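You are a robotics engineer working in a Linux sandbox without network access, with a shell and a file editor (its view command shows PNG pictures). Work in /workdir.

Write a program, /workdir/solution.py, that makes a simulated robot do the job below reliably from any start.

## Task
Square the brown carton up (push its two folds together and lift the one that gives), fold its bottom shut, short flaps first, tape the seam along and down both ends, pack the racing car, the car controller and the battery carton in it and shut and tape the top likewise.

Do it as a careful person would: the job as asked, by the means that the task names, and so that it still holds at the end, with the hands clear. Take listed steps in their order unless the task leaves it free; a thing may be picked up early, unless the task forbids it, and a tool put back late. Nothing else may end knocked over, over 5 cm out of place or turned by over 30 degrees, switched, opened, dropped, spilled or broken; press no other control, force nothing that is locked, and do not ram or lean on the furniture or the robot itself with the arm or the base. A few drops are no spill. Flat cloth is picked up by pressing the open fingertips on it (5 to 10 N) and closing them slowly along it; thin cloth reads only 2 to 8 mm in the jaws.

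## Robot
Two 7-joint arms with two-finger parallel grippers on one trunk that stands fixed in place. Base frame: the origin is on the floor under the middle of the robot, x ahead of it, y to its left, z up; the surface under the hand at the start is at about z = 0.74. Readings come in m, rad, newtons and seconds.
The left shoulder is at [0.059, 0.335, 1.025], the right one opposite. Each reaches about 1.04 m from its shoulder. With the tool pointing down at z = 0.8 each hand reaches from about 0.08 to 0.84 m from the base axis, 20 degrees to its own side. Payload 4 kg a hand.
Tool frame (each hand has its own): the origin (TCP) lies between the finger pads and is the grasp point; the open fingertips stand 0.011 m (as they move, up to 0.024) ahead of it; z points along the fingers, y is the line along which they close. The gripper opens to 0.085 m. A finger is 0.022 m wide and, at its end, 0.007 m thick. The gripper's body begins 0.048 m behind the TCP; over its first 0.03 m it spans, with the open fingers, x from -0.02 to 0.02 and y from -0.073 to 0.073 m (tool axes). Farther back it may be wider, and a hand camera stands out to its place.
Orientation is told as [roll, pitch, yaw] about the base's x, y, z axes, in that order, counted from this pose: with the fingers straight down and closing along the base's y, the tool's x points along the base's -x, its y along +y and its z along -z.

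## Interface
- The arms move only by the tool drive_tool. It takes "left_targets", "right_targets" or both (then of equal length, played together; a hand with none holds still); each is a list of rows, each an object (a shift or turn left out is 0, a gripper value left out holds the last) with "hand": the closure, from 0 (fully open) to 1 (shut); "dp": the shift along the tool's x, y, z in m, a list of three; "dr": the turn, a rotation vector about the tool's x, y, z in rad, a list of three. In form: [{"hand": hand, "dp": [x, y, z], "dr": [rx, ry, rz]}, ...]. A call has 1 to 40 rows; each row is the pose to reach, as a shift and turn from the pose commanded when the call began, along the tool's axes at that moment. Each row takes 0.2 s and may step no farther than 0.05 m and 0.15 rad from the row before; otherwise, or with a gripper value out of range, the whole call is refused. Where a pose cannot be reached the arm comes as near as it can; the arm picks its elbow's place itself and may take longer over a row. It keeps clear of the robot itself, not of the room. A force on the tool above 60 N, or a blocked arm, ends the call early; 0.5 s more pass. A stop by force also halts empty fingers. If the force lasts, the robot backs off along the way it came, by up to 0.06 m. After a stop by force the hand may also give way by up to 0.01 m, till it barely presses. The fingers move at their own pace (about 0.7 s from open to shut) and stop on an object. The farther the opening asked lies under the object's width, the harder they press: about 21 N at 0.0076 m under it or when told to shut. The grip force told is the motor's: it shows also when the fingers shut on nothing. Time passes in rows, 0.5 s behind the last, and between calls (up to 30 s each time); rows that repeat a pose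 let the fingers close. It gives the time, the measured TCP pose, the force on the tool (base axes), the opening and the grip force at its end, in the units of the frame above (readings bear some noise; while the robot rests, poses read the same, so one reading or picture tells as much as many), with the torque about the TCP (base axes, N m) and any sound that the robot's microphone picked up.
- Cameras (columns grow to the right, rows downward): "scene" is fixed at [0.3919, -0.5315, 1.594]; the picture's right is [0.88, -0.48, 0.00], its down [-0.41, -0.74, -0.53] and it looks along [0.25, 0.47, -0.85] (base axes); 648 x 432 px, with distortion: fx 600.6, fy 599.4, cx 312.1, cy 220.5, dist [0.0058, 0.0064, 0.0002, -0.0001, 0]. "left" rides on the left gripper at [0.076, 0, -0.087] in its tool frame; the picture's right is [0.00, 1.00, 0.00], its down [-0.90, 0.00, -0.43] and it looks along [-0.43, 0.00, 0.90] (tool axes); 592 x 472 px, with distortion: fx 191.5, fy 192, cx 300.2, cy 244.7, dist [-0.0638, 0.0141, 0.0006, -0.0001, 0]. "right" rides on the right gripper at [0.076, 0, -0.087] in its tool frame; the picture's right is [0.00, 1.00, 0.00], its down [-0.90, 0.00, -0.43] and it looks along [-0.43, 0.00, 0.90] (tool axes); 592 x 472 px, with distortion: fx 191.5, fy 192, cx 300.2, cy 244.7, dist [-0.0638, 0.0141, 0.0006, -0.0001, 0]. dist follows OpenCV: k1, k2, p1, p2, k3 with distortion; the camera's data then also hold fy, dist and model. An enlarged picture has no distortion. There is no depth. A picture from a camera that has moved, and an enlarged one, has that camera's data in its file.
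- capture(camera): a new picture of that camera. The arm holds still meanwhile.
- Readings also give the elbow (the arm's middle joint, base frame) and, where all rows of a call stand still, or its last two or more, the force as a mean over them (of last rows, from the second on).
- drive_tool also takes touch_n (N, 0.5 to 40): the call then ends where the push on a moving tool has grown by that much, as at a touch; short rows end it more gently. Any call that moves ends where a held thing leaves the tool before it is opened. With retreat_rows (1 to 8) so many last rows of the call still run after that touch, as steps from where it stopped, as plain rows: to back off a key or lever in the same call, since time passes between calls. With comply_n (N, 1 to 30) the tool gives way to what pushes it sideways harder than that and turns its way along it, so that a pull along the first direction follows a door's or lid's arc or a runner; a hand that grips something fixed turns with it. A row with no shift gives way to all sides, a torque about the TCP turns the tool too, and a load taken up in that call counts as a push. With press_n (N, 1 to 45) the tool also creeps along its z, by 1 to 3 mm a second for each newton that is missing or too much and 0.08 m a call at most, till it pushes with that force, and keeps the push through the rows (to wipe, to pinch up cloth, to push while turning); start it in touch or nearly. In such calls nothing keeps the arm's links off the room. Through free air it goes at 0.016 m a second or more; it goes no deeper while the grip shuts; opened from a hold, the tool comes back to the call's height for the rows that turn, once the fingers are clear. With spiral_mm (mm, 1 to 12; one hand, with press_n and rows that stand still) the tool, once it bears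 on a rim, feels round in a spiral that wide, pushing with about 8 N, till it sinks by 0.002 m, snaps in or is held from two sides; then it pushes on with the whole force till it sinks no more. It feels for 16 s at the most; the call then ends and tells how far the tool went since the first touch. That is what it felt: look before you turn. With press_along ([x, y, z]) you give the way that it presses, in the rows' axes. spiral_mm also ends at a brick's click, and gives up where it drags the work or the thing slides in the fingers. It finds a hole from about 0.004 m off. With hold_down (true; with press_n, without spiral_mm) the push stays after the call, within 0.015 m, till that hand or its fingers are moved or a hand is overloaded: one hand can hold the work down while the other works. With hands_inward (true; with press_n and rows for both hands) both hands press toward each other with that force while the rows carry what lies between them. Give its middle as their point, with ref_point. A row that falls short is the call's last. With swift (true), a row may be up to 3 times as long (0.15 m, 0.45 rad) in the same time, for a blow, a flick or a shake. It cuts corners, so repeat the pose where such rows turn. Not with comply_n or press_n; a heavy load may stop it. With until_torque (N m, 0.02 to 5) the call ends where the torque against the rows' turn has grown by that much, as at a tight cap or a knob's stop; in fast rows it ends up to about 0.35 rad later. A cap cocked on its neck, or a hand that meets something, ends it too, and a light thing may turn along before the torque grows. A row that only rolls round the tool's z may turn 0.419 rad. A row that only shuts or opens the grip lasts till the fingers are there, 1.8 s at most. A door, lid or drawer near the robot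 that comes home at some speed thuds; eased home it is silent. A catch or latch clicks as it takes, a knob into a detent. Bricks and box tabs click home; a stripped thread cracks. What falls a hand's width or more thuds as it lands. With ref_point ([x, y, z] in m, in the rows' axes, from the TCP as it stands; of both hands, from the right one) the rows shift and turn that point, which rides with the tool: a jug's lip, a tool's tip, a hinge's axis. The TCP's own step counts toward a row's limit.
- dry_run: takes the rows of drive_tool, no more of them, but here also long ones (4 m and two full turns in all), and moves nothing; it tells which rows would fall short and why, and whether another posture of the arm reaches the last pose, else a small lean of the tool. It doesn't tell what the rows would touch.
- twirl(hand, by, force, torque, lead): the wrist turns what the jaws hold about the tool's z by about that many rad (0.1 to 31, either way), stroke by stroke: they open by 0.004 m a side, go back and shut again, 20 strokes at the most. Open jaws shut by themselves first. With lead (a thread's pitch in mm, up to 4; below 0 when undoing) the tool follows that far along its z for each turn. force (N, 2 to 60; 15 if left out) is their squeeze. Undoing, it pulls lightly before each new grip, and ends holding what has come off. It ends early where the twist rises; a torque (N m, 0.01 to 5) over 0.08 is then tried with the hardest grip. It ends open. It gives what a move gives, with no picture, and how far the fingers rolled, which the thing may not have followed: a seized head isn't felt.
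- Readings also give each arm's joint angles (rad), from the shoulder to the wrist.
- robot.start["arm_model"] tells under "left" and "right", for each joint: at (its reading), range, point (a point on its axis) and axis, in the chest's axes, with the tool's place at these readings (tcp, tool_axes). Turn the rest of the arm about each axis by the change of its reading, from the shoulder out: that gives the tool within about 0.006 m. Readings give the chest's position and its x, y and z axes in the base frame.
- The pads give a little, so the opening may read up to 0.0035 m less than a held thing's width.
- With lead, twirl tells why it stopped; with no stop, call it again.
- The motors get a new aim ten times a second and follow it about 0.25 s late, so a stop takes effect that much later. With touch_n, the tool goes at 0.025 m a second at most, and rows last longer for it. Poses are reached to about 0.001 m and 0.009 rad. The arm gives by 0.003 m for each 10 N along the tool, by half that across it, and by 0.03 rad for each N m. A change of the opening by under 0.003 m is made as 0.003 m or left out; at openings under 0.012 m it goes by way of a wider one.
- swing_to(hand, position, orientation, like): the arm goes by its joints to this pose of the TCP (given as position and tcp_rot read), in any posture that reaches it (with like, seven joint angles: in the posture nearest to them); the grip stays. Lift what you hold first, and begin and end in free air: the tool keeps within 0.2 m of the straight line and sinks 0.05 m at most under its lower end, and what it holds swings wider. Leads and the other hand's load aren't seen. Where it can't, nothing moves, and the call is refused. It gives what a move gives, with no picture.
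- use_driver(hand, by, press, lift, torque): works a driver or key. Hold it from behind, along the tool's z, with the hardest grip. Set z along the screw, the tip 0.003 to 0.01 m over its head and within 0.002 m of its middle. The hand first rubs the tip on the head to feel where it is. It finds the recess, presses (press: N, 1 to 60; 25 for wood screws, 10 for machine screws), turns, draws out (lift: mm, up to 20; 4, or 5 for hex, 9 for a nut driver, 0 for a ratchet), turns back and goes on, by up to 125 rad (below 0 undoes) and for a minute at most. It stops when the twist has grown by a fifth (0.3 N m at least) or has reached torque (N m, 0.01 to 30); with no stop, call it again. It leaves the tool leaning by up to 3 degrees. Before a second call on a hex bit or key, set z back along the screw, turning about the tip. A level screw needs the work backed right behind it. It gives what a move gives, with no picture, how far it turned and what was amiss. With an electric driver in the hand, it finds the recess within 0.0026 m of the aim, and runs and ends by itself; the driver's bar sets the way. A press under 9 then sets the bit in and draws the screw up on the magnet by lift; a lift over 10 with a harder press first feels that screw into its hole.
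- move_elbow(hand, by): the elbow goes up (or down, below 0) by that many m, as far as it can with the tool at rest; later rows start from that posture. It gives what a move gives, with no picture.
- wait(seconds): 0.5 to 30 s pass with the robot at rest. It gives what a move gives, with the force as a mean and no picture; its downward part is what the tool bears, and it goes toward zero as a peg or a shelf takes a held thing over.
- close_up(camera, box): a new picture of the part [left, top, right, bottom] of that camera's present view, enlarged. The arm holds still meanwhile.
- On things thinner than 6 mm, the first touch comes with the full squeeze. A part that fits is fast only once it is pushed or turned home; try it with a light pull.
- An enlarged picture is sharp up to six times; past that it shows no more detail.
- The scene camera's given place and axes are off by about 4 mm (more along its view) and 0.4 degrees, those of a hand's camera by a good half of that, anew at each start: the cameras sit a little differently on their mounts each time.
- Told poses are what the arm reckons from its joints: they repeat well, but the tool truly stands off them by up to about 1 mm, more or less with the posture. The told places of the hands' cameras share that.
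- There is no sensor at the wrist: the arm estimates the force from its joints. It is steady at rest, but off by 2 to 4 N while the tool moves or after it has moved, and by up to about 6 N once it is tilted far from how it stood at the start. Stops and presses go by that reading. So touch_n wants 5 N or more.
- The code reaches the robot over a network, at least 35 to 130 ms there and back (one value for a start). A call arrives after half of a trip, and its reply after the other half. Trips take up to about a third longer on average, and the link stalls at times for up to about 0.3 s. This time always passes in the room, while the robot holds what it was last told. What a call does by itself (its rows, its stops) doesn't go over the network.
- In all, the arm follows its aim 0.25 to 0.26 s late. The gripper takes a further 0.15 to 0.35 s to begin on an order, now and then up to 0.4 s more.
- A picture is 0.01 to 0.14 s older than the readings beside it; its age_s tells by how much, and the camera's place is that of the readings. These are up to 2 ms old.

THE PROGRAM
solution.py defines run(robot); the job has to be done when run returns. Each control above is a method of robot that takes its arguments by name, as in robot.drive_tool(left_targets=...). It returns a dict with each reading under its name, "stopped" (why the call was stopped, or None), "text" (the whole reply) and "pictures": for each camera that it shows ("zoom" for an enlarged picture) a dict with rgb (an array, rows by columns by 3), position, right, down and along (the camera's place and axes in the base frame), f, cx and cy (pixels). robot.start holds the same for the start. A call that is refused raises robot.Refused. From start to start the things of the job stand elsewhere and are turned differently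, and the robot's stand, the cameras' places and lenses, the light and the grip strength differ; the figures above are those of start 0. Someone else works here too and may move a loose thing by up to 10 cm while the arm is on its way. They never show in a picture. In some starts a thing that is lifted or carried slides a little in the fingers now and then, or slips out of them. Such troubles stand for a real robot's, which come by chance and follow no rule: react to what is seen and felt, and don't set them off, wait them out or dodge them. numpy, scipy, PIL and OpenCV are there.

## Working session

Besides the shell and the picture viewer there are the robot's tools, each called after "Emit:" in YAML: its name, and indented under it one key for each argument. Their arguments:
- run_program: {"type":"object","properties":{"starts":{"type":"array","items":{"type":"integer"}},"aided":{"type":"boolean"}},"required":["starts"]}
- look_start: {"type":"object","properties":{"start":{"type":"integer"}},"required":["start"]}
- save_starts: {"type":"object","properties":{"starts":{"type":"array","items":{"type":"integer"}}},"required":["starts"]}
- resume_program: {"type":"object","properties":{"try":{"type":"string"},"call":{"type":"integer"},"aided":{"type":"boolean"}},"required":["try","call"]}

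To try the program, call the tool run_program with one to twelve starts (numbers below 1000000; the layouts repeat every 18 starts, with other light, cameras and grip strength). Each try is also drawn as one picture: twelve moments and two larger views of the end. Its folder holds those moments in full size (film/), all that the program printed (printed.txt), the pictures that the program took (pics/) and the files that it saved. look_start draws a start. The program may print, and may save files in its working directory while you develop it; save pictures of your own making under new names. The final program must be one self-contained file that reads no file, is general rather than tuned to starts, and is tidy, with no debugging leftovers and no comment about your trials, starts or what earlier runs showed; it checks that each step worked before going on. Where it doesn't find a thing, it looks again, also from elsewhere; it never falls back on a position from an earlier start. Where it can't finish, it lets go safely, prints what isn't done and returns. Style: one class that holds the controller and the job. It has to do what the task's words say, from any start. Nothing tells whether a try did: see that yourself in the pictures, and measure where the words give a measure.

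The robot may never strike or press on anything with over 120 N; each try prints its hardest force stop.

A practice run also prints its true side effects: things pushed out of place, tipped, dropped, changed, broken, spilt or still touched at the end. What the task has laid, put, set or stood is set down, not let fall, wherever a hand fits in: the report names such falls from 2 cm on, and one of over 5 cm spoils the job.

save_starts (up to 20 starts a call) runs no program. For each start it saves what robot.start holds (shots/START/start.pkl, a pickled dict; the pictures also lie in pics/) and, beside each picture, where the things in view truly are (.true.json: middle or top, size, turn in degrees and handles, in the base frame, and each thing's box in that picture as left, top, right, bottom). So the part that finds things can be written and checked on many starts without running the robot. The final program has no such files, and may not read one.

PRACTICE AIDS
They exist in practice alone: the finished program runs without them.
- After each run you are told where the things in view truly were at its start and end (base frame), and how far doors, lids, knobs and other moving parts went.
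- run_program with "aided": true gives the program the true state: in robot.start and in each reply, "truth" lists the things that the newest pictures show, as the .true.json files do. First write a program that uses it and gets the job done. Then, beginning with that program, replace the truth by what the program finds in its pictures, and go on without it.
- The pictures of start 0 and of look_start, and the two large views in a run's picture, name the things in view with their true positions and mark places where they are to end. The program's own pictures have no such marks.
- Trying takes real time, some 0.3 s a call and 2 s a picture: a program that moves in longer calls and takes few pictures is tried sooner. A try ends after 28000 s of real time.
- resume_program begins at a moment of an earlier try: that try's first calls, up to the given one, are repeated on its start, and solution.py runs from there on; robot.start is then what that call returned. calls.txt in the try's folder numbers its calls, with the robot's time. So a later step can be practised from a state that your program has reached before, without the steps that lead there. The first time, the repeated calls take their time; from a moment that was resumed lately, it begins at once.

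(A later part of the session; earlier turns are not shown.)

```bash
cd /workdir && cat src/d_carton.py src/e_tape.py
```

```text
    # ------------------------------------------------------------------ setting the carton up

    @staticmethod
    def frame(place, height):
        """The middle of a carton at a place (x, y, heading), and its s and l axes."""
        return np.array([place[0], place[1], height]), heading(place[2]), heading(place[2] + 90)

    @staticmethod
    def near(place, other, distance, angle, period=180.0):
        return math.dist(place[:2], other[:2]) < distance and abs(wrap(place[2] - other[2], period)) < angle

    def slide_flat(self, place):
        """Press two fingertips on the flat carton and slide it toward the place where it is opened."""
        turn = float(np.clip(wrap(FLAT_PLACE[2] - place[2]), -105, 105))
        start, end = np.array([*place[:2], TABLE + 2 * BOARD]), np.array([*FLAT_PLACE[:2], TABLE + 2 * BOARD])

        def touch(hand, share, height):
            side = 1 if hand == "left" else -1
            point = start + min(1, 2 * share) * (end - start) + height * Z
            point = point + side * 0.112 * heading(90 + turn * (np.clip(1.5 * share - 0.5, 0, 1) - 0.5))
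            return fingertip(point, tools[hand], -Z)

        tools = {"left": axes(-Z, Y), "right": axes(-Z, X)}
        for hand in HANDS:
            spot = touch(hand, 0, 0)[0] - tip_length(0) * Z
            tools[hand] = self.within_reach(hand, lambda tool: fingertip(spot + 0.05 * Z, tool, -Z),
                                            tools[hand][:, 0], 12 * (hand == "left"))[1]
        self.reach(*[touch(hand, 0, 0.05) for hand in HANDS], jaws={"left": 0, "right": 0})
        self.go(*[touch(hand, 0, -0.004) for hand in HANDS], step=0.012)
        self.go(*[[touch(hand, share, -0.004) for share in np.linspace(0, 1, 25)] for hand in HANDS], step=0.02)
        self.go(*[touch(hand, 1, 0.03) for hand in HANDS], step=0.012)
        self.go(*[touch(hand, 1, 0.15) for hand in HANDS])

    def square_up(self, place):
        """Push the two folds together, lift the one that gives, and bend the sleeve past square."""
        middle, s, l = self.frame(place, TABLE)
        crease = middle - (LONG - SHORT) / 2 * s + BOARD * Z

        def backstop(angle, squeeze, rise=0.0):
            lean = np.interp(angle, [20, 70], [0, 30])
            height = 0.001 + 0.022 * sin(lean)
            along = (LONG + SHORT) / 2 - squeeze + BOARD * sin(angle) - (height - 0.001) * cos(angle) / sin(angle)
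            tool = leaning(s, lean, s)
            return middle + along * s + (height + rise) * Z + tool @ [FINGER[0], 0, -tip_length(0.06)], tool

        def lifter(angle, squeeze, press=-0.005, rise=0.0):
            lean = np.interp(angle, [30, 60, 90, 150], [12, 15, 15, 8])
            tool = leaning(-s, lean, -l)
            fold = crease + SHORT * (sin(angle) * Z - cos(angle) * s)
            edge = fold - BOARD * (sin(angle) * s + cos(angle) * Z)
            drop = edge[2] - max(fold[2] + BOARD - JAWS * sin(lean) - press, TABLE + 0.003)
            point = edge - drop * Z + (drop * min(sin(lean) / cos(lean), cos(angle) / sin(angle)) + squeeze) * s
            return point + JAWS / 2 * (cos(lean) * s + sin(lean) * Z) - tip_length(JAWS) * tool[:, 2] + rise * Z, tool

        self.reach(backstop(2, -0.014, 0.08), lifter(2, -0.014, 0, 0.08), jaws={"left": 0.06, "right": JAWS})
        self.go(backstop(2, -0.014, 0.025), lifter(2, -0.014, 0, 0.025))
        self.go(backstop(2, -0.014), lifter(2, -0.014, 0), step=0.01)
        self.go(backstop(2, 0.027), lifter(2, 0.027), step=0.008)
        angles = np.arange(4.5, 92, 2.5)
        squeezes = np.interp(angles, [7, 20, 40, 70, 90], [0.027, 0.008, 0.003, 0.001, 0])
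        self.go(list(map(backstop, angles, squeezes)), list(map(lifter, angles, squeezes)))
        self.go(right=lifter(90, 0, 0.004))
        self.go(left=[shifted(self.goal["left"], 0.04 * s + 0.02 * Z), shifted(self.goal["left"], 0.12 * s + 0.2 * Z)],
                jaws={"left": JAWS})
        self.go(right=[lifter(angle, 0, 0.003) for angle in np.arange(92.5, 133, 2.5)])
        self.wait(9)    # the creases take their set
        self.go(right=shifted(self.goal["right"], 0.096 * Z - 0.024 * s), step=0.005)
        self.go(right=shifted(self.goal["right"], 0.06 * Z - 0.1 * s))

    def stand_up(self, place):
        """Squeeze the lying sleeve between its short walls and stand it on its top flaps."""
        middle, s, l = self.frame(place, TABLE + (SHORT + BOARD) / 2)
        there = np.array([WORK_PLACE[0], WORK_PLACE[1], ON_FLAPS]) - middle

        def hands(gap, shift, angle=0):
            poses = []
            for side in (1, -1):
                tool = axes(-side * cos(18) * s - sin(18) * l, -l)
                point, _ = fingertip(0.028 * Z + side * (LONG / 2 + BOARD + gap) * s, tool, -side * s, 0.06)
                poses.append((middle + shift + spin(s, angle) @ point, spin(s, angle) @ tool))
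            return poses

        self.reach(*hands(0.06, 0.16 * Z), jaws={"left": 0.06, "right": 0.06})
        self.go(*hands(0.035, 0 * Z))
        self.go(*hands(-0.012, 0 * Z), step=0.007)
        self.go(*hands(-0.012, 0.09 * Z), step=0.02)
        ways = [hands(-0.012, 0.09 * Z + share * (there - 0.048 * Z), 90 * share) for share in np.linspace(0, 1, 19)]
        self.go(*map(list, zip(*ways)))
        self.go(*hands(-0.012, there + 0.001 * Z, 90), step=0.008)
        self.go(*hands(0.03, there, 90), step=0.007)
        self.go(*hands(0.09, there + 0.17 * Z, 90))

    def drag_by_flap(self, place, height):
        """Pinch the upright long flap on the left and take the open carton to the work place."""
        turn = wrap(WORK_PLACE[2] - place[2] + 20, 180) - 20
        start = np.array([place[0], place[1], WORK_PLACE[2] - turn])

        def pinch(share, rise=0.0):
            middle, s, l = self.frame(start + share * (WORK_PLACE - start), height)
            return middle + (SHORT + BOARD) / 2 * l + (DEEP / 2 + FLAP - 0.012 + rise) * Z, axes(-Z, s)

        self.reach(pinch(0, 0.06), self.aside("right"), jaws={"left": 0.05})
        self.go(pinch(0), step=0.02)
        self.grip("left", 0)
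        self.go([pinch(share) for share in np.linspace(0, 1, 2 + int(abs(turn) / 4))], step=0.015)
        self.grip("left", 0.04)
        self.lift("left", 0.06)

    def turn_over(self, place):
        """Squeeze the carton between its long walls and turn its taped bottom down."""
        def hands(gap, height, angle, at):
            middle, s, l = self.frame(at, height)
            poses = []
            for side in (1, -1):
                camera = spin(l, -angle) @ -Z
                slant = 24 * cos(angle)
                tool = axes(-side * cos(slant) * l + sin(slant) * camera, camera)
                point = middle + side * (SHORT / 2 + BOARD / 2 + gap) * l
                rolled = FINGER[0] * (abs(sin(slant)) * side * l + (cos(slant) - 1) * np.sign(slant) * camera)
                poses.append((point + rolled - tip_length(0.06) * tool[:, 2], tool))
            return poses

        place, high = np.array(place), TABLE + 0.205
        self.reach(*hands(0.08, ON_FLAPS + 0.12, 0, place), jaws={"left": 0.06, "right": 0.06})
        self.go(*hands(0.03, ON_FLAPS, 0, place))
        self.go(*hands(-0.012, ON_FLAPS, 0, place), step=0.007)
        self.go(*hands(-0.012, high, 0, place), step=0.02)
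        ways = [hands(-0.012, high, 180 * share, place + share * (WORK_PLACE - place)) for share in np.linspace(0, 1, 31)]
        self.go(*map(list, zip(*ways)))
        self.go(*hands(-0.012, ON_BOTTOM + 0.02, 180, WORK_PLACE), step=0.025)
        self.go(*hands(-0.012, ON_BOTTOM - 0.001, 180, WORK_PLACE), step=0.006)
        self.go(*hands(0.03, ON_BOTTOM, 180, WORK_PLACE), step=0.007)
        self.go(*hands(0.10, ON_BOTTOM + 0.2, 180, WORK_PLACE))

    # ------------------------------------------------------------------ folding

    @staticmethod
    def on_flap(hinge, inward, radius, angle, tool, clear=0.0, opening=0.0):
        """The pose of a fingertip on the outside of a flap that is folded in by an angle.

        Open fingers straddle the flap, and the outer one pushes it.
        """
        push = cos(angle) * inward - sin(angle) * Z
        point = hinge + radius * (sin(angle) * inward + cos(angle) * Z) - (BOARD / 2 + clear) * push
        return fingertip(point, tool, push, opening, -np.sign(inward @ tool[:, 1]) if opening else 0)

    def holding_flaps(self, place, height, along, rise, lean=20):
        """The left hand's pose with a finger on each long flap."""
        middle, s, _ = self.frame(place, height)
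        return fingertip(middle + along * s + ((DEEP + BOARD) / 2 + rise) * Z, leaning(-s, lean, -s), -Z, 0.05)

    def fold_flaps(self, place, height):
        """Fold the short flaps, then the long ones. The left hand ends holding them down.

        The open left hand holds both short flaps level till the first long flap lies on them.
        A fingertip that slides toward the crease presses the carton down instead of away.
        """
        middle, s, l = self.frame(place, height)
        short_level, long_level = middle + (DEEP / 2 - BOARD) * Z, middle + DEEP / 2 * Z

        def far(angle, clear=0.0):
            tool = leaning(l, 11, -l)
            return self.on_flap(short_level + LONG / 2 * s + 0.017 * l, -s, 0.071, angle, tool, clear, JAWS)

        def near(angle, clear=0.0):
            angle = np.interp(angle, [-4, 25, 55, 75], [-4, 25, 73, 93])
            radius = np.interp(angle, [30, 90], [0.069, 0.052])
            tool = leaning(-s, 20, heading(place[2] - 130))
            return self.on_flap(short_level - LONG / 2 * s + 0.005 * l, s, radius, angle, tool, clear)

        def right(angle, clear=0.0):
            radius = np.interp(angle, [0, 30, 45, 60, 90], [0.078, 0.066, 0.055, 0.047, 0.043])
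            return self.on_flap(long_level - (SHORT / 2 - 0.004) * l + 0.05 * s, l, radius, angle, leaning(-l, 45, -l), clear)

        def left(angle, clear=0.0):
            radius = np.interp(angle, [0, 60], [0.076, 0.0565])
            return self.on_flap(long_level + SHORT / 2 * l - 0.06 * s, -l, radius, angle, leaning(-s, 20, -s), clear, 0.05)

        angles = np.linspace(-4, 90, 21)
        self.reach(shifted(far(0, 0.025), 0.04 * Z), shifted(near(0, 0.025), 0.06 * Z), jaws={"left": JAWS, "right": 0})
        self.go(far(0, 0.02), near(0, 0.02), step=0.025)
        self.go([far(angle) for angle in angles], [near(angle) for angle in angles])
        self.go(far(90, -0.003))
        self.go(right=[shifted(self.goal["right"], 0.04 * Z - 0.015 * s), shifted(self.goal["right"], 0.13 * Z - 0.03 * s)])
        self.go(right=[shifted(right(0, 0.05), 0.05 * Z - 0.08 * s), right(0, 0.03)])
        self.go(right=[right(angle) for angle in angles[:17]])
        self.note("r71")
        self.lift("left", 0.13)
        self.go(right=[right(angle) for angle in angles[17:]] + [right(90, -0.009)], step=0.006)
        self.note("r90")
        self.reach(shifted(left(0, 0.028), 0.04 * Z), jaws={"left": 0.05})
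        self.go(left(0, 0.025), step=0.025)
        self.go([left(angle) for angle in angles])
        self.go(self.holding_flaps(place, height, -0.06, -0.013), step=0.004)
        self.note("held")
        self.go(right=[shifted(self.goal["right"], 0.02 * Z), shifted(self.goal["right"], 0.1 * Z - 0.08 * l)])

    # ------------------------------------------------------------------ taping

    def holding_gun(self, point, gun_axes, part):
        """The right hand's pose that puts a part of the gun at a point."""
        origin, turn = self.gun_in_hand
        tool = gun_axes @ turn.T
        return point - tool @ (origin + turn @ part), tool

    def gun_roll(self, place):
        """Poses that slide the gun from a place to its stand and tip it up on the way.

        Its head rests on the table meanwhile, since the pads can't hold it out level.
        """
        heel = np.array([place[0], place[1], TABLE - GUN_HEEL[2]]) + spin(Z, place[2]) @ GUN_HEEL
        stand = np.array([GUN_STAND[0], GUN_STAND[1], TABLE])
        poses = []
        for share in np.linspace(0, 1, 21):
            turn = spin(Z, place[2] + share * wrap(GUN_STAND[2] - place[2]))
            tipped = spin(X, np.interp(share, [0, 0.3, 1], [0, 8, 60]))
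            poses.append(self.holding_gun(heel + share * (stand - heel), turn @ tipped, GUN_HEEL))
        return poses

    def take_gun(self, place):
        turn = (np.diag([1.0, -1.0, -1.0]) @ spin(Y, GUN_SLANT)).T
        self.gun_in_hand = (-turn @ GUN_GRIP, turn)
        path = self.gun_roll(place)
        self.reach(right=shifted(path[0], 0.1 * Z), jaws={"right": 0.055})
        self.go(right=shifted(path[0], 0.05 * Z))
        self.go(right=path[0], step=0.012)
        self.grip("right", 0)
        self.go(right=[shifted(pose, 0.0005 * Z) for pose in path], carrying=True)
        self.lift("right", 0.05, step=0.02, carrying=True)

    def return_gun(self):
        path = self.gun_roll(self.gun_home)[::-1]
        self.reach(right=shifted(path[0], 0.05 * Z), carrying=True)
        self.go(right=path[0], step=0.012)
        self.go(right=path)
        self.grip("right", 0.055)
        self.lift("right", 0.15)

    def gun_at(self, seam, along, rise, angle, across=0.0):
        """The pose with the roller's axis at a point of a seam and the handle at an angle above level."""
        top, s, l = seam
        head, back = cos(angle) * s - sin(angle) * Z, sin(angle) * s + cos(angle) * Z
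        gun_axes = np.column_stack([head, back, np.cross(head, back)])
        return self.holding_gun(top + along * s + rise * Z + across * l, gun_axes, GUN_ROLLER)

    def tape_far_wall(self, seam):
        """Tack the tape low on the far wall and roll it up and over the edge."""
        gun, wall = partial(self.gun_at, seam), END + ROLLER_RADIUS
        self.reach(right=gun(wall - 0.02, 0.03, 60, -0.15), carrying=True)
        self.go(right=[gun(wall + 0.012, 0.02, 70), gun(wall + 0.012, -0.048, 80), gun(wall + 0.008, -0.048, 90)], carrying=True)
        self.check_gun()
        self.go(right=gun(wall - 0.011, -0.048, 90), step=0.006)
        self.note("pressed")
        self.go(right=gun(wall - 0.013, -0.002, 90), step=0.005)
        self.note("wall")
        self.go(right=[gun(END + (ROLLER_RADIUS - press) * cos(angle), (ROLLER_RADIUS - press) * sin(angle), 90)
                       for angle, press in ((0, 0.011), (20, 0.007), (40, 0.003), (60, 0.002), (90, 0.003))])
        self.note("corner")

    def tape_top(self, seam):
        """Roll the tape along the seam. The left hand changes to behind the gun on the way."""
        gun, (top, s, l) = partial(self.gun_at, seam), seam
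        self.go(right=gun(0.04, ROLLER_RADIUS - 0.003, 82), step=0.008)
        self.note("top")
        self.leave_flaps(l)
        self.go(right=[gun(0.04 - 0.125 * k, ROLLER_RADIUS - 0.003 - 0.004 * k, 82 - 40 * k) for k in np.linspace(0, 1, 16)])
        self.note("top2")
        behind = fingertip(top + 0.06 * s + 0.02 * l, axes(-Z, -s), -Z, 0.05)
        self.go(left=[shifted(behind, 0.05 * Z + 0.15 * l), shifted(behind, 0.03 * Z)], jaws={"left": 0.05})
        self.go(left=shifted(behind, -0.010 * Z), step=0.01)
        self.go(right=[gun(-0.085 - (END - 0.085) * k, ROLLER_RADIUS - 0.006, 42 - 8 * k) for k in np.linspace(0, 1, 7)])
        self.note("edge")

    def leave_flaps(self, l):
        self.go([shifted(self.goal["left"], 0.04 * Z), shifted(self.goal["left"], 0.07 * Z + 0.19 * l)], jaws={"left": 0.06})

    def tape_near_wall(self, seam):
        """Roll the tape down the near wall and tip the blade onto it there.

        The roller goes round the edge at a distance, or it would wedge itself on top.
        """
        gun, wall = partial(self.gun_at, seam), -END - ROLLER_RADIUS
        self.go(right=[gun(wall + 0.004, 0.011, 33), gun(wall - 0.004, 0.006, 32), gun(wall - 0.004, -0.006, 32)], step=0.005)
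        self.note("round")
        self.go(right=gun(wall + 0.006, -0.006, 32), step=0.004)
        self.note("in")
        self.go(right=gun(wall + 0.008, -0.046, 32), step=0.005)
        self.note("down")
        self.sounds = []
        self.go(right=gun(wall + 0.003, -0.046, 46))
        for angle in (50, 53, 56, 59):
            self.go(right=gun(wall + 0.003, -0.046, angle))
            self.note("cut%d" % angle)
            if "snap" in "".join(self.sounds):
                break
        self.go(right=gun(wall - 0.025, -0.04, angle), step=0.01)
        self.leave_flaps(seam[2])
        self.go(right=[gun(wall - 0.02, 0.03, 60), gun(-0.05, 0.04, 50, -0.16)], carrying=True)
        self.note("off")

    def tape_seam(self, place, height):
        seam = self.frame(place, height + (DEEP + BOARD) / 2)
        self.tape_far_wall(seam)
        self.tape_top(seam)
        self.tape_near_wall(seam)
```

```bash
cd /workdir && cat src/f_goods.py src/g_job.py src/dev.py src/fake.py src/mk.sh; echo ----; cat dev/per.py dev/logs.py dev/mv.py dev/mont.py
```

```text
    # ------------------------------------------------------------------ the goods

    @staticmethod
    def grasp(place, crosswise, flip, lean, offset=0.0):
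        """A pose round one of the goods, and the width between the pads.

        The wrist leans to the camera's side, and the fingers take it offset from its middle to the other.
        """
        length, width, height = place[3]
        width = length if crosswise else width
        along = heading(place[2] + 90 * crosswise + flip)
        rise = 0.22 * height + FINGER[0] * abs(sin(lean)) + tip_length(width) * cos(lean)
        point = np.array([place[0], place[1], TABLE + rise]) + (0.008 * sin(lean) - offset) * along
        return (point, leaning(along, lean, along)), width

    @staticmethod
    def carried(pose, place, to, rise=0.0):
        """The pose of a hand that has taken a thing from one place on the table to another."""
        turn = spin(Z, to[2] - place[2])
        return np.array([to[0], to[1], rise]) + turn @ (pose[0] - [place[0], place[1], 0]), turn @ pose[1]

    def take(self, name, choose):
        """Close the left hand on a thing and give its place, with what choose(place) has picked for it."""
        place, confirmed = self.find(name), False
        for _ in range(5):
            pose, width, end = choose(place)
            self.reach(shifted(pose, 0.2 * Z), jaws={"left": min(width + 0.028, JAWS)})
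            self.go(shifted(pose, 0.07 * Z))
            seen = self.see_good(self.picture("left"), name)
            if self.near(seen, place, 0.007, 7) if seen else confirmed:
                break
            self.lift("left", 0.13)
            seen = self.find(name)
            place, confirmed = seen, self.near(seen, place, 0.007, 7)
        else:
            raise RuntimeError(f"the {name} does not stay in sight")
        self.go(pose, step=0.012, touch_n=12)
        self.grip("left", 0)
        self.note("took")
        if abs(self.opening("left") - width) > 0.006:
            raise RuntimeError(f"the fingers have not closed on the {name}")
        self.loads["left"] = name, width
        return place, pose, end

    def set_down(self, pose, leeway=0.012):
        """Lower what the left hand carries till it rests, and let it go."""
        self.move(shifted(pose, 0.03 * Z), step=0.025, touch_n=14 if self.goal["left"][0][2] - pose[0][2] < 0.1 else None)
        if "left" in self.loads and self.pose("left")[0][2] < pose[0][2] + 0.035:
            self.move(pose, step=0.006, touch_n=8)
        self.note("set")
        if "left" not in self.loads or self.pose("left")[0][2] > pose[0][2] + leeway:
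            raise RuntimeError("a thing has not come to rest where it should")
        self.grip("left", self.loads.pop("left")[1] + 0.01)

    def park(self, name, spot):
        """Put one of the goods out of the carton's way, where it can be taken from straight above."""
        def choose(place):
            for lean, crosswise, flip in product((0, 10, -10, 18, -18, -26, -34, -42), (0, 1), (0, 180)):
                pose, width = self.grasp(place, crosswise, flip, lean)
                above = shifted(pose, 0.2 * Z)
                if width > 0.07 or self.wrist_distance("left", above) > REACH + 0.02:
                    continue
                cost, _, joints = self.route("left", above)
                for end in (self.carried(pose, place, (*spot, to)) for to in (0, 180) if cost < 0.3):
                    if self.route("left", end, pose, joints)[0] < 0.3:
                        return pose, width, end
            raise RuntimeError(f"the {name} is out of reach")

        place, pose, end = self.take(name, choose)
        corner = np.array([spot[0], min(place[1], spot[1])])
        way = np.vstack([np.linspace(place[:2], corner, 20), np.linspace(corner, spot, 20)])
        others = [self.places[other][:2] for other in GOODS if other != name and self.places[other]]
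        crowded = any(np.linalg.norm(way[:-2] - other, axis=1).min() < 0.125 for other in others if other[1] < spot[1])
        rise = (0.068 if crowded else 0.03) * Z
        self.lift("left", rise[2], step=0.02)
        self.reach(shifted(end, rise + (corner[1] - spot[1]) * Y))
        self.go(shifted(end, rise))
        self.set_down(end)
        self.lift("left", 0.2)
        self.places[name] = (*spot, 0)

    def pack(self, name):
        """Set one of the goods down in its place in the open carton, crosswise to the seam."""
        carton = self.find_carton("open")
        self.reach(right=self.aside("right"))
        middle, s, l = self.frame(carton, 0)
        slot, small = GOODS[name]["slot"], GOODS[name]["size"][0] < 0.07
        spot = middle + slot[0] * s + slot[1] * l

        def choose(place):
            options = []
            for flip in (0, 180):
                pose, width = self.grasp(place, small, flip, 10 * small, 0 if small else 0.022 - slot[1])
                end = self.carried(pose, place, (*spot[:2], carton[2] - 90 - flip), 2 * BOARD)
                options.append((self.route("left", shifted(pose, 0.2 * Z))[0], flip, (pose, width, end)))
            return min(options)[2]

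        _, pose, end = self.take(name, choose)
        above = shifted(end, (DEEP + FLAP + 0.012) * Z)
        self.lift("left", 0.07)
        self.reach((np.r_[middle[:2] + 0.24 * l[:2] - 0.06 * s[:2], pose[0][2] + 0.07], end[1]))
        self.lift("left", above[0][2] - self.goal["left"][0][2])
        self.go(above)
        self.go(shifted(end, 0.06 * Z), step=0.025)
        self.set_down(end, 0.045)
        self.go(above, step=0.03)
        self.reach(self.aside("left"))

    # ------------------------------------------------------------------ the job

    def clear_goods(self):
        self.survey()
        for name, spot in zip(sorted(GOODS, key=lambda name: self.goods[name][0]), PARKING):
            self.park(name, spot)
        self.reach(self.aside("left"))

    def open_carton(self):
        place = self.find_carton("flat", None)
        for _ in range(3):
            if self.near(place, FLAT_PLACE, 0.025, 8, 360):
                break
            self.slide_flat(place)
            place = self.find_carton("flat", FLAT_PLACE)
        self.square_up(place)
        middle, s, _ = self.frame(place, 0)
        self.place = (*(middle + SHORT / 2 * s)[:2], place[2])

    def stand_carton(self):
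        place = self.find_carton("lying", self.place)
        assert self.th > 70
        self.stand_up(place)
        self.place = (*WORK_PLACE[:2], self.place[2])

    def shut(self, height):
        shape = "standing" if height == ON_FLAPS else "open"
        place = self.find_carton(shape, self.place)
        assert self.th > 70
        for _ in range(3):
            if self.near(place, WORK_PLACE, 0.01, 3):
                break
            self.drag_by_flap(place, height)
            self.reach(self.aside("left"))
            place = self.find_carton(shape, WORK_PLACE)
        self.fold_flaps(place, height)
        self.place = self.find_carton("bottom up" if height == ON_FLAPS else "shut", place)

    def tape(self, height):
        place = self.find_gun()
        self.gun_home = self.gun_home or place
        self.take_gun(place)
        self.tape_seam(self.place, height)
        self.return_gun()
        self.check_tape(height)

    def flip(self):
        self.turn_over(self.find_carton("bottom up", self.place))
        self.place = WORK_PLACE

    def pack_goods(self):
        self.reach(self.aside("left"))
        for name in GOODS:
            self.place = self.find_carton("open", self.place)
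            self.reach(right=self.aside("right"))
            self.pack(name, self.place)
            self.reach(self.aside("left"))

    def steps(self):
        return [self.clear_goods, self.open_carton, self.stand_carton, lambda: self.shut(ON_FLAPS), lambda: self.tape(ON_FLAPS),
                self.flip, self.pack_goods, lambda: self.shut(ON_BOTTOM), lambda: self.tape(ON_BOTTOM),
                lambda: self.reach(self.aside("left"), self.aside("right"))]


import pickle,traceback
np.set_printoptions(precision=1, suppress=True, linewidth=170)
class Dev(Packer):
    log=[]; moves=[]; heard_log=[]
    def picture(s,cam):
        r=s.robot.capture(camera=cam); t=r.get('truth') or []; s.T={x['name']:x for x in (t['things'] if isinstance(t,dict) else t)}
        s.all=dict(getattr(s,'all',{}),**s.T); pic=r['pictures'][cam]
        s.log.append(dict(cam=cam,pic=pic,truth=s.T,t=s.state['t'],tag=getattr(s,'tag',''),pose={h:s.pose(h) for h in HANDS},w={h:s.opening(h) for h in HANDS})); return pic
    def note(s,tag):
        print('  ',tag,'t%.0f'%s.state['t'],'L',s.force('left'),'R',s.force('right'),'w %.1f %.1f'%(s.opening('left')*1e3,s.opening('right')*1e3),' '.join(x[7:] for x in s.heard_log)); s.heard_log.clear()
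    def st(s,tag,cams=('scene','left','right')):
        s.all={}
        for c in cams: s.picture(c); s.log[-1]['tag']='st '+tag
        try: p='%.4f %.4f %.1f'%s.true_carton('x',WORK_PLACE)+' w%.0f z%.4f'%(s.th,s.cz)
        except KeyError: p='?'
        print('  #',tag,'t%.1f'%s.state['t'],p,' '.join('%s%s=%.0f'%(n.split()[2][0],n.split()[3][0],t['now']) for n,t in sorted(s.all.items()) if 'flap' in n and abs(t['now'])>1.5),'L',s.force('left'),'R',s.force('right'))
    def drive(s,rows,jaws,options):
        stop=Packer.drive(s,rows,jaws,options); s.heard_log+=[l for l in s.state['text'].split('\n') if l.startswith('heard')]
        s.moves.append(dict(t=s.state['t'],rows=rows,q={h:s.joints(h) for h in HANDS},F={h:s.force(h) for h in HANDS},pose={h:s.pose(h) for h in HANDS},w={h:s.opening(h) for h in HANDS},stop=stop,text=s.state['text'],where=[(f.name,f.lineno) for f in traceback.extract_stack() if f.name in vars(Packer) and f.name not in ('drive','move','go','reach','travel','lift','grip')][-1:]))
        if stop: print('  STOP t%.1f'%s.state['t'],stop[:150 if 'held' not in stop else 45])
        return stop
    def xy(s,n): t=s.all[n]; return (t['centre'][0],t['centre'][1],t['yaw'])
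    def see_all(s,pics):
        s.goods={n:s.xy(n) for n in GOODS}; s.gun_seen=s.xy('red tape gun'); s.carton_seen=s.true_carton('flat',None)
    def see_good(s,n,pic): s.log[-1]['tag']=n; return s.xy(n)
    def see_gun(s,pic): s.log[-1]['tag']='gun'; p=s.xy('red tape gun'); print('gun',p); return p
    def check_gun(s):
        s.picture('right'); s.log[-1]['tag']='inhand'; g=s.T.get('red tape gun'); p,R=s.pose('right')
        c=R.T@(np.array(g['centre'])-p); o,G=s.gun_in_hand
        u=unit(R.T@(np.array(g['centre'])-g['handles'][0])); print('   inhand',(c-o)*1e3,'beta %.1f'%math.degrees(math.atan2(u[2],u[0])))
    def true_carton(s,shape,guess):
        T=s.all; t=T['brown carton back wall']; A=np.array
        if shape=='flat':
            ax=t['axis']; d=unit([ax[1],-ax[0],0]); c=A(t['pivot'])+0.205*d; return (c[0],c[1],bearing(d))
        a=unit(t['axis']); P=A(t['pivot']); v=A(t['centre'])-P
        d=Rotation.from_rotvec(a*0.00175/0.12).as_matrix()@unit(v-a*(v@a)); th=180-t['now']
        u=-cos(th)*d+sin(th)*np.cross(d,a); C=P+0.12*d-0.085*u; s.th=th; s.cz=C[2]
        return (C[0],C[1],guess[2]+wrap(bearing(d)-guess[2],180))
    def see_carton(s,shape,guess,pics):
        for k in range(len(pics)): s.log[-1-k]['tag']=shape
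        p=s.true_carton(shape,guess)
        print(shape,'t%.0f'%s.state['t'],'%.4f %.4f %.1f'%p,'wall %.0f z %.4f'%(s.th,s.cz) if shape!='flat' else '',' '.join('%s%s=%.0f'%(n.split()[2][0],n.split()[3][0],t['now']) for n,t in sorted(s.all.items()) if 'flap' in n and abs(t['now'])>1.5))
        return p
def run(robot):
    s=Dev(robot)
    try:
        for k,v in SET.items(): setattr(s,k,v)
        for i,f in list(enumerate(s.steps()))[FIRST:LAST]:
            print('step',i,'t%.1f'%s.state['t']); f()
    except RuntimeError as e:
        print('FAIL',e,[(f.name,f.lineno) for f in traceback.extract_tb(e.__traceback__)][2:-1],s.joints('left'),s.joints('right')); s.picture('scene')
    finally:
        for e in s.log: e['pic']=dict(e['pic'],rgb=cv2.imencode('.png',e['pic']['rgb'])[1])
        pickle.dump(s.log,open('log.pkl','wb')); pickle.dump(s.moves,open('moves.pkl','wb'))
"""kinematic stand-in: python3 src/fake.py start [first last]"""
import sys,pickle,glob,json
sys.path.insert(0,'/workdir/dev')
exec(''.join(open(f).read() for f in sorted(glob.glob('/workdir/src/[a-g]_*.py'))))
from lay import things
np.set_printoptions(precision=2,suppress=True,linewidth=170)
def segdist(a,b,c,d):
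    t=np.linspace(0,1,9)[:,None]; return np.linalg.norm((a+t*(b-a))[:,None]-(c+t*(d-c))[None],axis=2).min()
class Fake(Packer):
    def __init__(s,i):
        class R: start=pickle.load(open('/workdir/shots/%d/start.pkl'%i,'rb'))
        Packer.__init__(s,R); s.state=dict(s.state); s.T=things(i); s.t=0; s.seen=set()
    def drive(s,rows,jaws,options):
        import traceback; where=([(0,0)]+[(f.name,f.lineno) for f in traceback.extract_stack() if f.name not in('drive','move','go','reach','travel','lift','<module>','<lambda>','grip')])[-1]
        s.t+=0.2*len(rows)+0.65
        for r in rows:
            P={}
            for h in HANDS:
                q,m=s.inverse(h,r[h],s.joints(h)); s.state[h+'_joint angles']=q; p,R,pts,_=s.forward(h,q); P[h]=[pts[1],pts[3],pts[5],p-0.09*R[:,2]]
                wd=s.wrist_distance(h,r[h])
                if (m>0.002 or wd>0.722 or wd<0.255) and (where[0],h) not in s.seen: s.seen.add((where[0],h)); print('  !',where,h,'miss %.3f wrist %.3f'%(m,wd),q)
            d=min(segdist(*P['left'][i:i+2],*P['right'][j:j+2]) for i in range(3) for j in range(3))
            if d<0.115 and (where[0],0) not in s.seen: s.seen.add((where[0],0)); print('  close',where,'%.3f'%d)
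        s.aim=rows[-1]; s.state['text']=''
    def picture(s,c): return None
    th=90
    def note(s,t): pass
    def st(s,t,c=0): pass
    def wait(s,t): s.t+=t
    def check_gun(s): pass
    def xy(s,n): t=s.T[n]; return (t['centre'][0],t['centre'][1],t['yaw'])
    def see_all(s,p):
        s.goods={n:s.xy(n) for n in GOODS}; s.gun_seen=s.xy('red tape gun') if 'red tape gun' in s.T else (0.6,-0.56,20)
        t=s.T['brown carton back wall']; ax=t['axis']; d=unit([ax[1],-ax[0],0]); c=np.array(t['pivot'])+0.205*d; s.carton_seen=(c[0],c[1],bearing(d))
    def see_good(s,n,p): return s.goods[n]
    def see_gun(s,p): return s.gun_seen
    def see_carton(s,sh,g,p): return tuple(g)
if __name__=='__main__':
    last=int(sys.argv[2]) if len(sys.argv)>2 else 99
    for i in map(int,sys.argv[1].split(',')):
        s=Fake(i); print('start',i)
        for k,f in enumerate(s.steps()[:last]):
            try: f()
            except RuntimeError as e: print('FAIL',e); break
            s.seen=set()
        print('  t%.0f'%s.t)
#!/bin/bash
# mk.sh FIRST LAST 'SET dict'  -> dev build
cd /workdir; cat src/[a-g]_*.py src/dev.py > solution.py; echo "FIRST,LAST,SET=${1:-0},${2:-99},${3:-dict()}" >> solution.py
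----
import sys,glob,time; sys.path.insert(0,'/workdir/dev')
from logs import *
exec(''.join(open(f).read() for f in sorted(glob.glob('/workdir/src/[a-g]_*.py'))))
np.set_printoptions(precision=1,suppress=True,linewidth=170)
class P(Packer):
    def __init__(s):
        class R: start=pickle.load(open('/workdir/shots/0/start.pkl','rb'))
        Packer.__init__(s,R); s.w=0
    def opening(s,h): return s.w
    def dev(s,e): s.w=e['w'][e['cam']]; return s.developed(e['cam'],e['pic'])
def true_carton(T,shape):
    t=T.get('brown carton back wall'); A=np.array
    if t is None: return None
    if shape=='flat':
        ax=t['axis']; d=unit([ax[1],-ax[0],0]); c=A(t['pivot'])+0.205*d; return (c[0],c[1],bearing(d))
    a=unit(t['axis']); P=A(t['pivot']); v=A(t['centre'])-P
    d=Rotation.from_rotvec(a*0.00175/0.12).as_matrix()@unit(v-a*(v@a)); th=180-t['now']
    u=-cos(th)*d+sin(th)*np.cross(d,a); C=P+0.12*d-0.085*u
    return (C[0],C[1],bearing(d))
def err(p,t,per=180): return 'None' if p is None else str(np.array([(p[0]-t[0])*1e3,(p[1]-t[1])*1e3,wrap(p[2]-t[2],per)]))
def txy(t): return (*t['centre'][:2],t['yaw'])
import pickle,glob,cv2,numpy as np,json,sys
from PIL import Image
def log(run):
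    L=pickle.load(open(glob.glob('/workdir/runs/%s*/log.pkl'%run)[0],'rb'))
    for e in L: e['pic']['rgb']=cv2.imdecode(e['pic']['rgb'],1)
    return L
def shot(i):
    st=pickle.load(open('/workdir/shots/%d/start.pkl'%i,'rb')); T={}
    for f in glob.glob('/workdir/shots/%d/pics/*.true.json'%i):
        t=json.load(open(f)); T.update({x['name']:x for x in (t['things'] if isinstance(t,dict) else t)})
    return st,T
def mont(ims,cols,name='/workdir/tmp/m.png',scale=1):
    h=max(i.shape[0] for i in ims); w=max(i.shape[1] for i in ims); rows=-(-len(ims)//cols); M=np.zeros((rows*h,cols*w,3),np.uint8)
    for k,i in enumerate(ims):
        if i.ndim==2: i=np.dstack([i]*3)
        M[k//cols*h:k//cols*h+i.shape[0],k%cols*w:k%cols*w+i.shape[1]]=i
    if scale!=1: M=cv2.resize(M,None,fx=scale,fy=scale,interpolation=cv2.INTER_AREA if scale<1 else cv2.INTER_NEAREST)
    Image.fromarray(M).save(name)
def proj(p,P):
    q=(np.asarray(P,float)-p['position'])@np.column_stack([p['right'],p['down'],p['along']]); n=q[...,:2]/np.maximum(q[...,2:],1e-3); r=(n**2).sum(-1,keepdims=True); d=p['dist']
    return n*(1+d[0]*r+d[1]*r*r)*[p['f'],p['fy']]+[p['cx'],p['cy']]
def orth(p,z,x0,x1,y0,y1,res=0.002):
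    g=np.stack(np.meshgrid(np.arange(y1,y0,-res),np.arange(x1,x0,-res))[::-1]+(np.full((1,1),z),) if 0 else np.broadcast_arrays(np.arange(x1,x0,-res)[:,None],np.arange(y1,y0,-res)[None],z),-1)
    uv=proj(p,g).astype(np.float32); return cv2.remap(p['rgb'],uv[...,0],uv[...,1],cv2.INTER_LINEAR)
import sys,pickle,glob,numpy as np
np.set_printoptions(precision=1,suppress=True,linewidth=200)
d=glob.glob('/workdir/runs/%s*'%sys.argv[1])[0]; M=pickle.load(open(d+'/moves.pkl','rb')); t0,t1=float(sys.argv[2]),float(sys.argv[3]); what=sys.argv[4] if len(sys.argv)>4 else 'F'
for m in M:
    if t0<=m['t']<=t1:
        o='%.1f %s:%s'%(m['t'],*(m['where'][0] if m['where'] else ('',''))); 
        for h in ('left','right'):
            if 'F' in what: o+=' %s%s w%.0f'%(h[0].upper(),m['F'][h],m['w'][h]*1e3)
            if 'p' in what: o+=' p'+np.array2string(m['pose'][h][0]*1e3,precision=0)
            if 'e' in what: o+=' e'+np.array2string((m['pose'][h][0]-m['rows'][-1][h][0])*1e3,precision=0)
            if 'q' in what: o+=' q'+np.array2string(m['q'][h],precision=2)
        print(o,(m['stop'] or '')[:50],' '.join(l[7:] for l in m['text'].split('\n') if l.startswith('heard')))
import sys
from PIL import Image, ImageDraw
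# usage: mont.py out cols scale files...
out,cols,sc=sys.argv[1],int(sys.argv[2]),float(sys.argv[3]); fs=sys.argv[4:]
ims=[Image.open(f).convert('RGB') for f in fs]
ims=[i.resize((int(i.width*sc),int(i.height*sc)),Image.LANCZOS) for i in ims]
w=max(i.width for i in ims);h=max(i.height for i in ims)
W=Image.new('RGB',(w*min(cols,len(ims)),h*((len(ims)+cols-1)//cols)))
for k,(i,f) in enumerate(zip(ims,fs)):
    ImageDraw.Draw(i).text((3,3),f.split('/')[-1][:-4],fill=(255,255,0)); W.paste(i,((k%cols)*w,(k//cols)*h))
W.save(out)
```

```bash
cd /workdir && df -h . | tail -1 && du -sh runs && nproc && free -g | head -2 && cat runs/055_start16/printed.txt | cut -c1-170 | head -90 && python3 dev/mv.py 055_start16 100 215 F | cut -c1-130 | head -60
```

```text
/dev/vda        252G  2.0G   80G   3% /
488M	runs
2
               total        used        free      shared  buff/cache   available
Mem:               3           0           3           0           0           3
step 0 t0.0
   took t15 L [1.2 1.  0.5] R [-0.1 -1.1 -0.4] w 38.0 0.0 
   set t22 L [0.  1.1 0.5] R [-0.3 -0.6  2.5] w 38.0 0.0 
   took t36 L [ 0.7 -0.1  0.4] R [ 0.7 -0.2  2.1] w 54.4 0.0 
   set t43 L [-0.6 -0.7 -0.3] R [-0.7  0.1  2.4] w 54.4 0.0 
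   took t58 L [-0.1 -1.   0.7] R [0.2 0.  1.9] w 32.0 0.0 
   set t66 L [ 1.1  0.6 -0.4] R [-0.1 -0.3  0.5] w 32.0 0.0 
step 1 t70.8
flat t76 0.6221 -0.1280 75.0  
flat t93 0.4761 -0.1971 88.3  
step 2 t130.8
lying t132 0.4776 -0.1119 88.3 wall 91 z 0.8283 
  STOP t148.0 stopped in row 5 (left hand): the held thing 
step 3 t150.9
standing t155 0.5023 -0.1407 88.4 wall 90 z 0.8760 
standing t173 0.4996 -0.1400 19.3 wall 90 z 0.8760 
   r71 t199 L [0.3 2.5 4. ] R [-0.4 -2.9 11.2] w 85.2 0.0 
   r90 t203 L [0.3 0.6 0.5] R [-2.1 -0.1 14.5] w 85.2 0.0 
   held t213 L [ 0.1  4.3 17.4] R [-1.  -2.7 13.5] w 52.0 0.0 
bottom up t219 0.4936 -0.1334 22.5 wall 88 z 0.8760 bb=90 fb=90 lb=90 rb=90
step 4 t218.8
gun (0.704, -0.47, 22.0)
   inhand [ 1.4 -0.3  3.4] beta 16.8
   pressed t240 L [ 1.1  1.6 17.3] R [ 3.   2.7 -4.1] w 52.0 22.4 rip
   wall t243 L [ 0.7  1.6 17.1] R [ 2.1  0.1 -1.9] w 52.0 22.8 rip
   corner t245 L [ 1.1  1.4 17. ] R [ 1.2  0.3 -1.7] w 52.0 22.0 rip
   top t248 L [ 1.2  1.5 16.8] R [-2.   0.2  7.4] w 52.0 22.0 rip
   top2 t254 L [ 0.3 -0.3  2.4] R [-2.2  0.   3.7] w 60.0 22.4 rip, rip
   edge t259 L [-2.3  1.3 15.8] R [-1.  -0.1  1.7] w 51.6 22.8 rip
   round t262 L [-2.3  1.1 15.7] R [-3.8 -2.  -3.7] w 51.6 22.0 
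   in t263 L [-1.6  0.8 15.6] R [-8.1 -3.6 -3.1] w 52.0 22.8 rip
   down t265 L [-1.3  0.7 15.8] R [-6.9 -1.4 -2.1] w 52.0 23.2 rip
   cut50 t267 L [-1.8  1.1 16. ] R [-5.5 -2.  -4.5] w 52.0 22.8 snap
   off t273 L [-0.2  1.3  1. ] R [-3.5 -1.8 -4.1] w 60.0 22.0 
step 5 t298.6
bottom up t302 0.4939 -0.1337 22.3 wall 88 z 0.8760 bb=90 fb=90 lb=90 rb=90
  STOP t322.9 stopped in row 5 (left hand): the held thing 
step 6 t325.9
open t334 0.5000 -0.1400 18.7 wall 88 z 0.7920 bb=90 fb=90 lb=90 rb=90
   took t351 L [-0.1  1.5  1. ] R [0.4 1.1 1.5] w 54.4 0.0 
   set t360 L [0.4 0.3 0.4] R [2.  0.5 1.3] w 54.4 0.0 
open t368 0.5000 -0.1400 18.7 wall 88 z 0.7920 bb=90 fb=90 lb=90 rb=90
   took t385 L [0.9 0.9 0.5] R [0.6 0.1 1.1] w 38.0 0.0 
   set t394 L [-0.5  0.5  1.5] R [ 0.8 -0.6  1. ] w 38.0 0.0 
open t402 0.5000 -0.1400 18.7 wall 88 z 0.7920 bb=90 fb=90 lb=90 rb=90
   took t420 L [-0.4  1.8  1.5] R [0.7 0.9 0.1] w 60.0 0.0 
   set t429 L [-0.7  0.5 -1.6] R [1.3 0.4 1.7] w 60.0 0.0 
step 7 t436.0
open t438 0.4940 -0.1420 18.7 wall 88 z 0.7920 bb=90 fb=90 lb=90 rb=90
   r71 t458 L [-0.1  3.2  4.8] R [-0.2 -2.8  6.9] w 86.4 0.0 
   r90 t462 L [0.6 0.2 0.9] R [-3.7  2.4 13.4] w 85.2 0.0 
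   held t472 L [-2.2  4.1 19.1] R [-3.3  2.4 13.2] w 52.0 0.0 
shut t477 0.4913 -0.1416 19.7 wall 88 z 0.7920 bb=90 bt=90 fb=90 ft=90 lb=90 lt=90 rb=90 rt=90
step 8 t476.8
gun (0.708, -0.468, 22.0)
   inhand [ 0.3 -0.5  2.6] beta 16.5
   pressed t498 L [-3.1  4.4 20.2] R [ 2.4  0.7 -2.6] w 52.4 22.4 rip
   wall t501 L [-2.8  4.2 20.2] R [ 2.6  2.  -4.9] w 52.4 22.8 rip
   corner t502 L [-2.8  4.1 19.9] R [-0.5  0.5  0. ] w 52.4 22.0 rip
   top t506 L [-2.7  4.1 19.8] R [-0.9  0.   6.2] w 52.4 22.0 rip
   top2 t512 L [ 0.5 -0.3  1.7] R [-2.  -1.1  2. ] w 60.4 22.4 rip, rip, rip
   edge t518 L [-1.6  2.4 14.9] R [-2.8  0.   1.4] w 52.0 22.4 rip
   round t520 L [-1.7  2.2 14.9] R [-2.  -0.9 -2.5] w 51.6 22.0 
   in t521 L [-1.5  2.5 14.8] R [-7.4 -2.3 -3.2] w 51.6 22.8 rip
   down t523 L [-1.6  2.3 14.8] R [-7.4 -2.1 -2.4] w 51.6 23.2 rip, snap, rip
   cut50 t525 L [-1.5  2.2 14.9] R [-7.  -2.2 -3.8] w 52.0 22.8 snap
   off t531 L [1.1 0.6 0.7] R [-3.4  0.4 -3.2] w 59.6 22.4 
step 9 t548.9
100.3 square_up:423 L[-1.8 38.1 10.3] w61 R[ -1.6 -37.    0.6] w86  
107.9 square_up:426 L[ 0.3  2.4 -0.8] w60 R[-0.3 -0.4 -0.1] w85  
108.6 square_up:427 L[ 1.4  2.9 -2.6] w60 R[-2.8 -0.7 15.5] w86  
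111.3 square_up:428 L[-0.1  0.8  0.1] w85 R[-2.6 -0.6  8.2] w86  
115.3 square_up:430 L[-0.1  0.5  0.2] w85 R[0.3 0.5 3.2] w85  
129.5 square_up:432 L[0.  0.6 0.3] w85 R[-1.4  1.3  0.5] w85  
130.8 square_up:433 L[-0.1  0.2 -0.1] w85 R[0.8 0.8 1.5] w85  
131.9 find_carton:356 L[0.1 0.1 0. ] w85 R[-0.2  1.1  1.3] w0  
135.5 stand_up:448 L[1.6 0.8 0.8] w60 R[-4.1  0.8 -0.7] w60  
137.0 stand_up:449 L[1.  1.3 0.5] w60 R[-3.2  0.4  0.4] w60  
139.0 stand_up:450 L[ 1.9 23.   1.3] w63 R[ -3.5 -21.6   0.9] w63  
140.6 stand_up:451 L[ 0.9 23.1 -0.3] w63 R[ -3.1 -21.3  -0.7] w63  
145.0 stand_up:453 L[ 0.6 20.6 -1.1] w63 R[ -4.  -19.8  -0.9] w62  
146.7 stand_up:454 L[ 1.  20.4  0.3] w63 R[ -3.3 -18.3   0.8] w62  
148.0 stand_up:455 L[-1.   1.4 -0.5] w60 R[-2.7  0.3 -0.8] w60 stopped in row 5 (left hand): the held thing left  
149.2 stand_up:455 L[-0.7  0.6 -0.2] w60 R[-5.2  0.6  0.8] w60  
150.9 stand_up:456 L[ 0.6  0.7 -0.9] w60 R[-3.9  0.1  1. ] w60  
154.7 find_carton:356 L[ 0.7  0.9 -0.6] w60 R[ 0.7 -0.5  1.5] w0  
158.2 drag_by_flap:467 L[0.9 1.2 1.1] w50 R[-0.7  1.5  0.4] w0  
160.1 drag_by_flap:468 L[ 0.1 -0.2  1. ] w50 R[-0.6  1.5  0.4] w0  
161.5 drag_by_flap:469 L[0.2 0.  0.9] w4 R[-0.7  1.4  0.4] w0  
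165.9 drag_by_flap:470 L[0.9 0.9 0.3] w4 R[-0.7  1.4  0.4] w0  
167.2 drag_by_flap:471 L[ 0.6  0.4 -0.1] w40 R[-0.7  1.5  0.4] w0  
168.2 drag_by_flap:472 L[0.8 0.8 0.2] w40 R[0.1 0.9 0.3] w0  
170.6 shut:777 L[-0.2  1.5  0.8] w40 R[-0.4  0.4 -0.2] w0  
172.9 find_carton:356 L[-0.5  1.4  1. ] w40 R[ 0.7 -0.8  1. ] w0  
182.5 fold_flaps:545 L[0.5 2.  0.3] w85 R[-1.7  1.1  0.3] w0  
183.8 fold_flaps:545 L[-0.8  1.1  0. ] w85 R[-0.2  0.1  0. ] w0  
185.0 fold_flaps:546 L[-0.5  0.4  1.5] w85 R[-0.2  1.2  0.1] w0  
189.8 fold_flaps:547 L[10.2  5.9 13.2] w85 R[-6.8 -5.  -3.7] w0  
190.5 fold_flaps:548 L[10.2  6.6 15.1] w85 R[-6.2 -4.2 -5.5] w0  
192.1 fold_flaps:549 L[1.4 1.8 5.1] w86 R[-0.5  0.6 -0.6] w0  
195.2 fold_flaps:550 L[0.9 1.7 4.6] w85 R[-3.8  1.4  1. ] w0  
199.2 fold_flaps:551 L[0.3 2.5 4. ] w85 R[-0.4 -2.9 11.2] w0  
201.3 fold_flaps:553 L[0.4 0.3 0.5] w85 R[ 0.6 -2.4 11.1] w0  
203.1 fold_flaps:554 L[0.3 0.6 0.5] w85 R[-2.1 -0.1 14.5] w0  
206.2 fold_flaps:556 L[0.8 1.4 1.3] w50 R[-2.1 -0.2 14.4] w0  
207.2 fold_flaps:557 L[-0.8  0.1  1.2] w50 R[-2.3 -0.2 14.6] w0  
212.0 fold_flaps:558 L[0.2 3.5 4.1] w51 R[-1.3 -2.4 14.1] w0  
213.4 fold_flaps:559 L[ 0.1  4.3 17.4] w52 R[-1.  -2.7 13.5] w0  
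```

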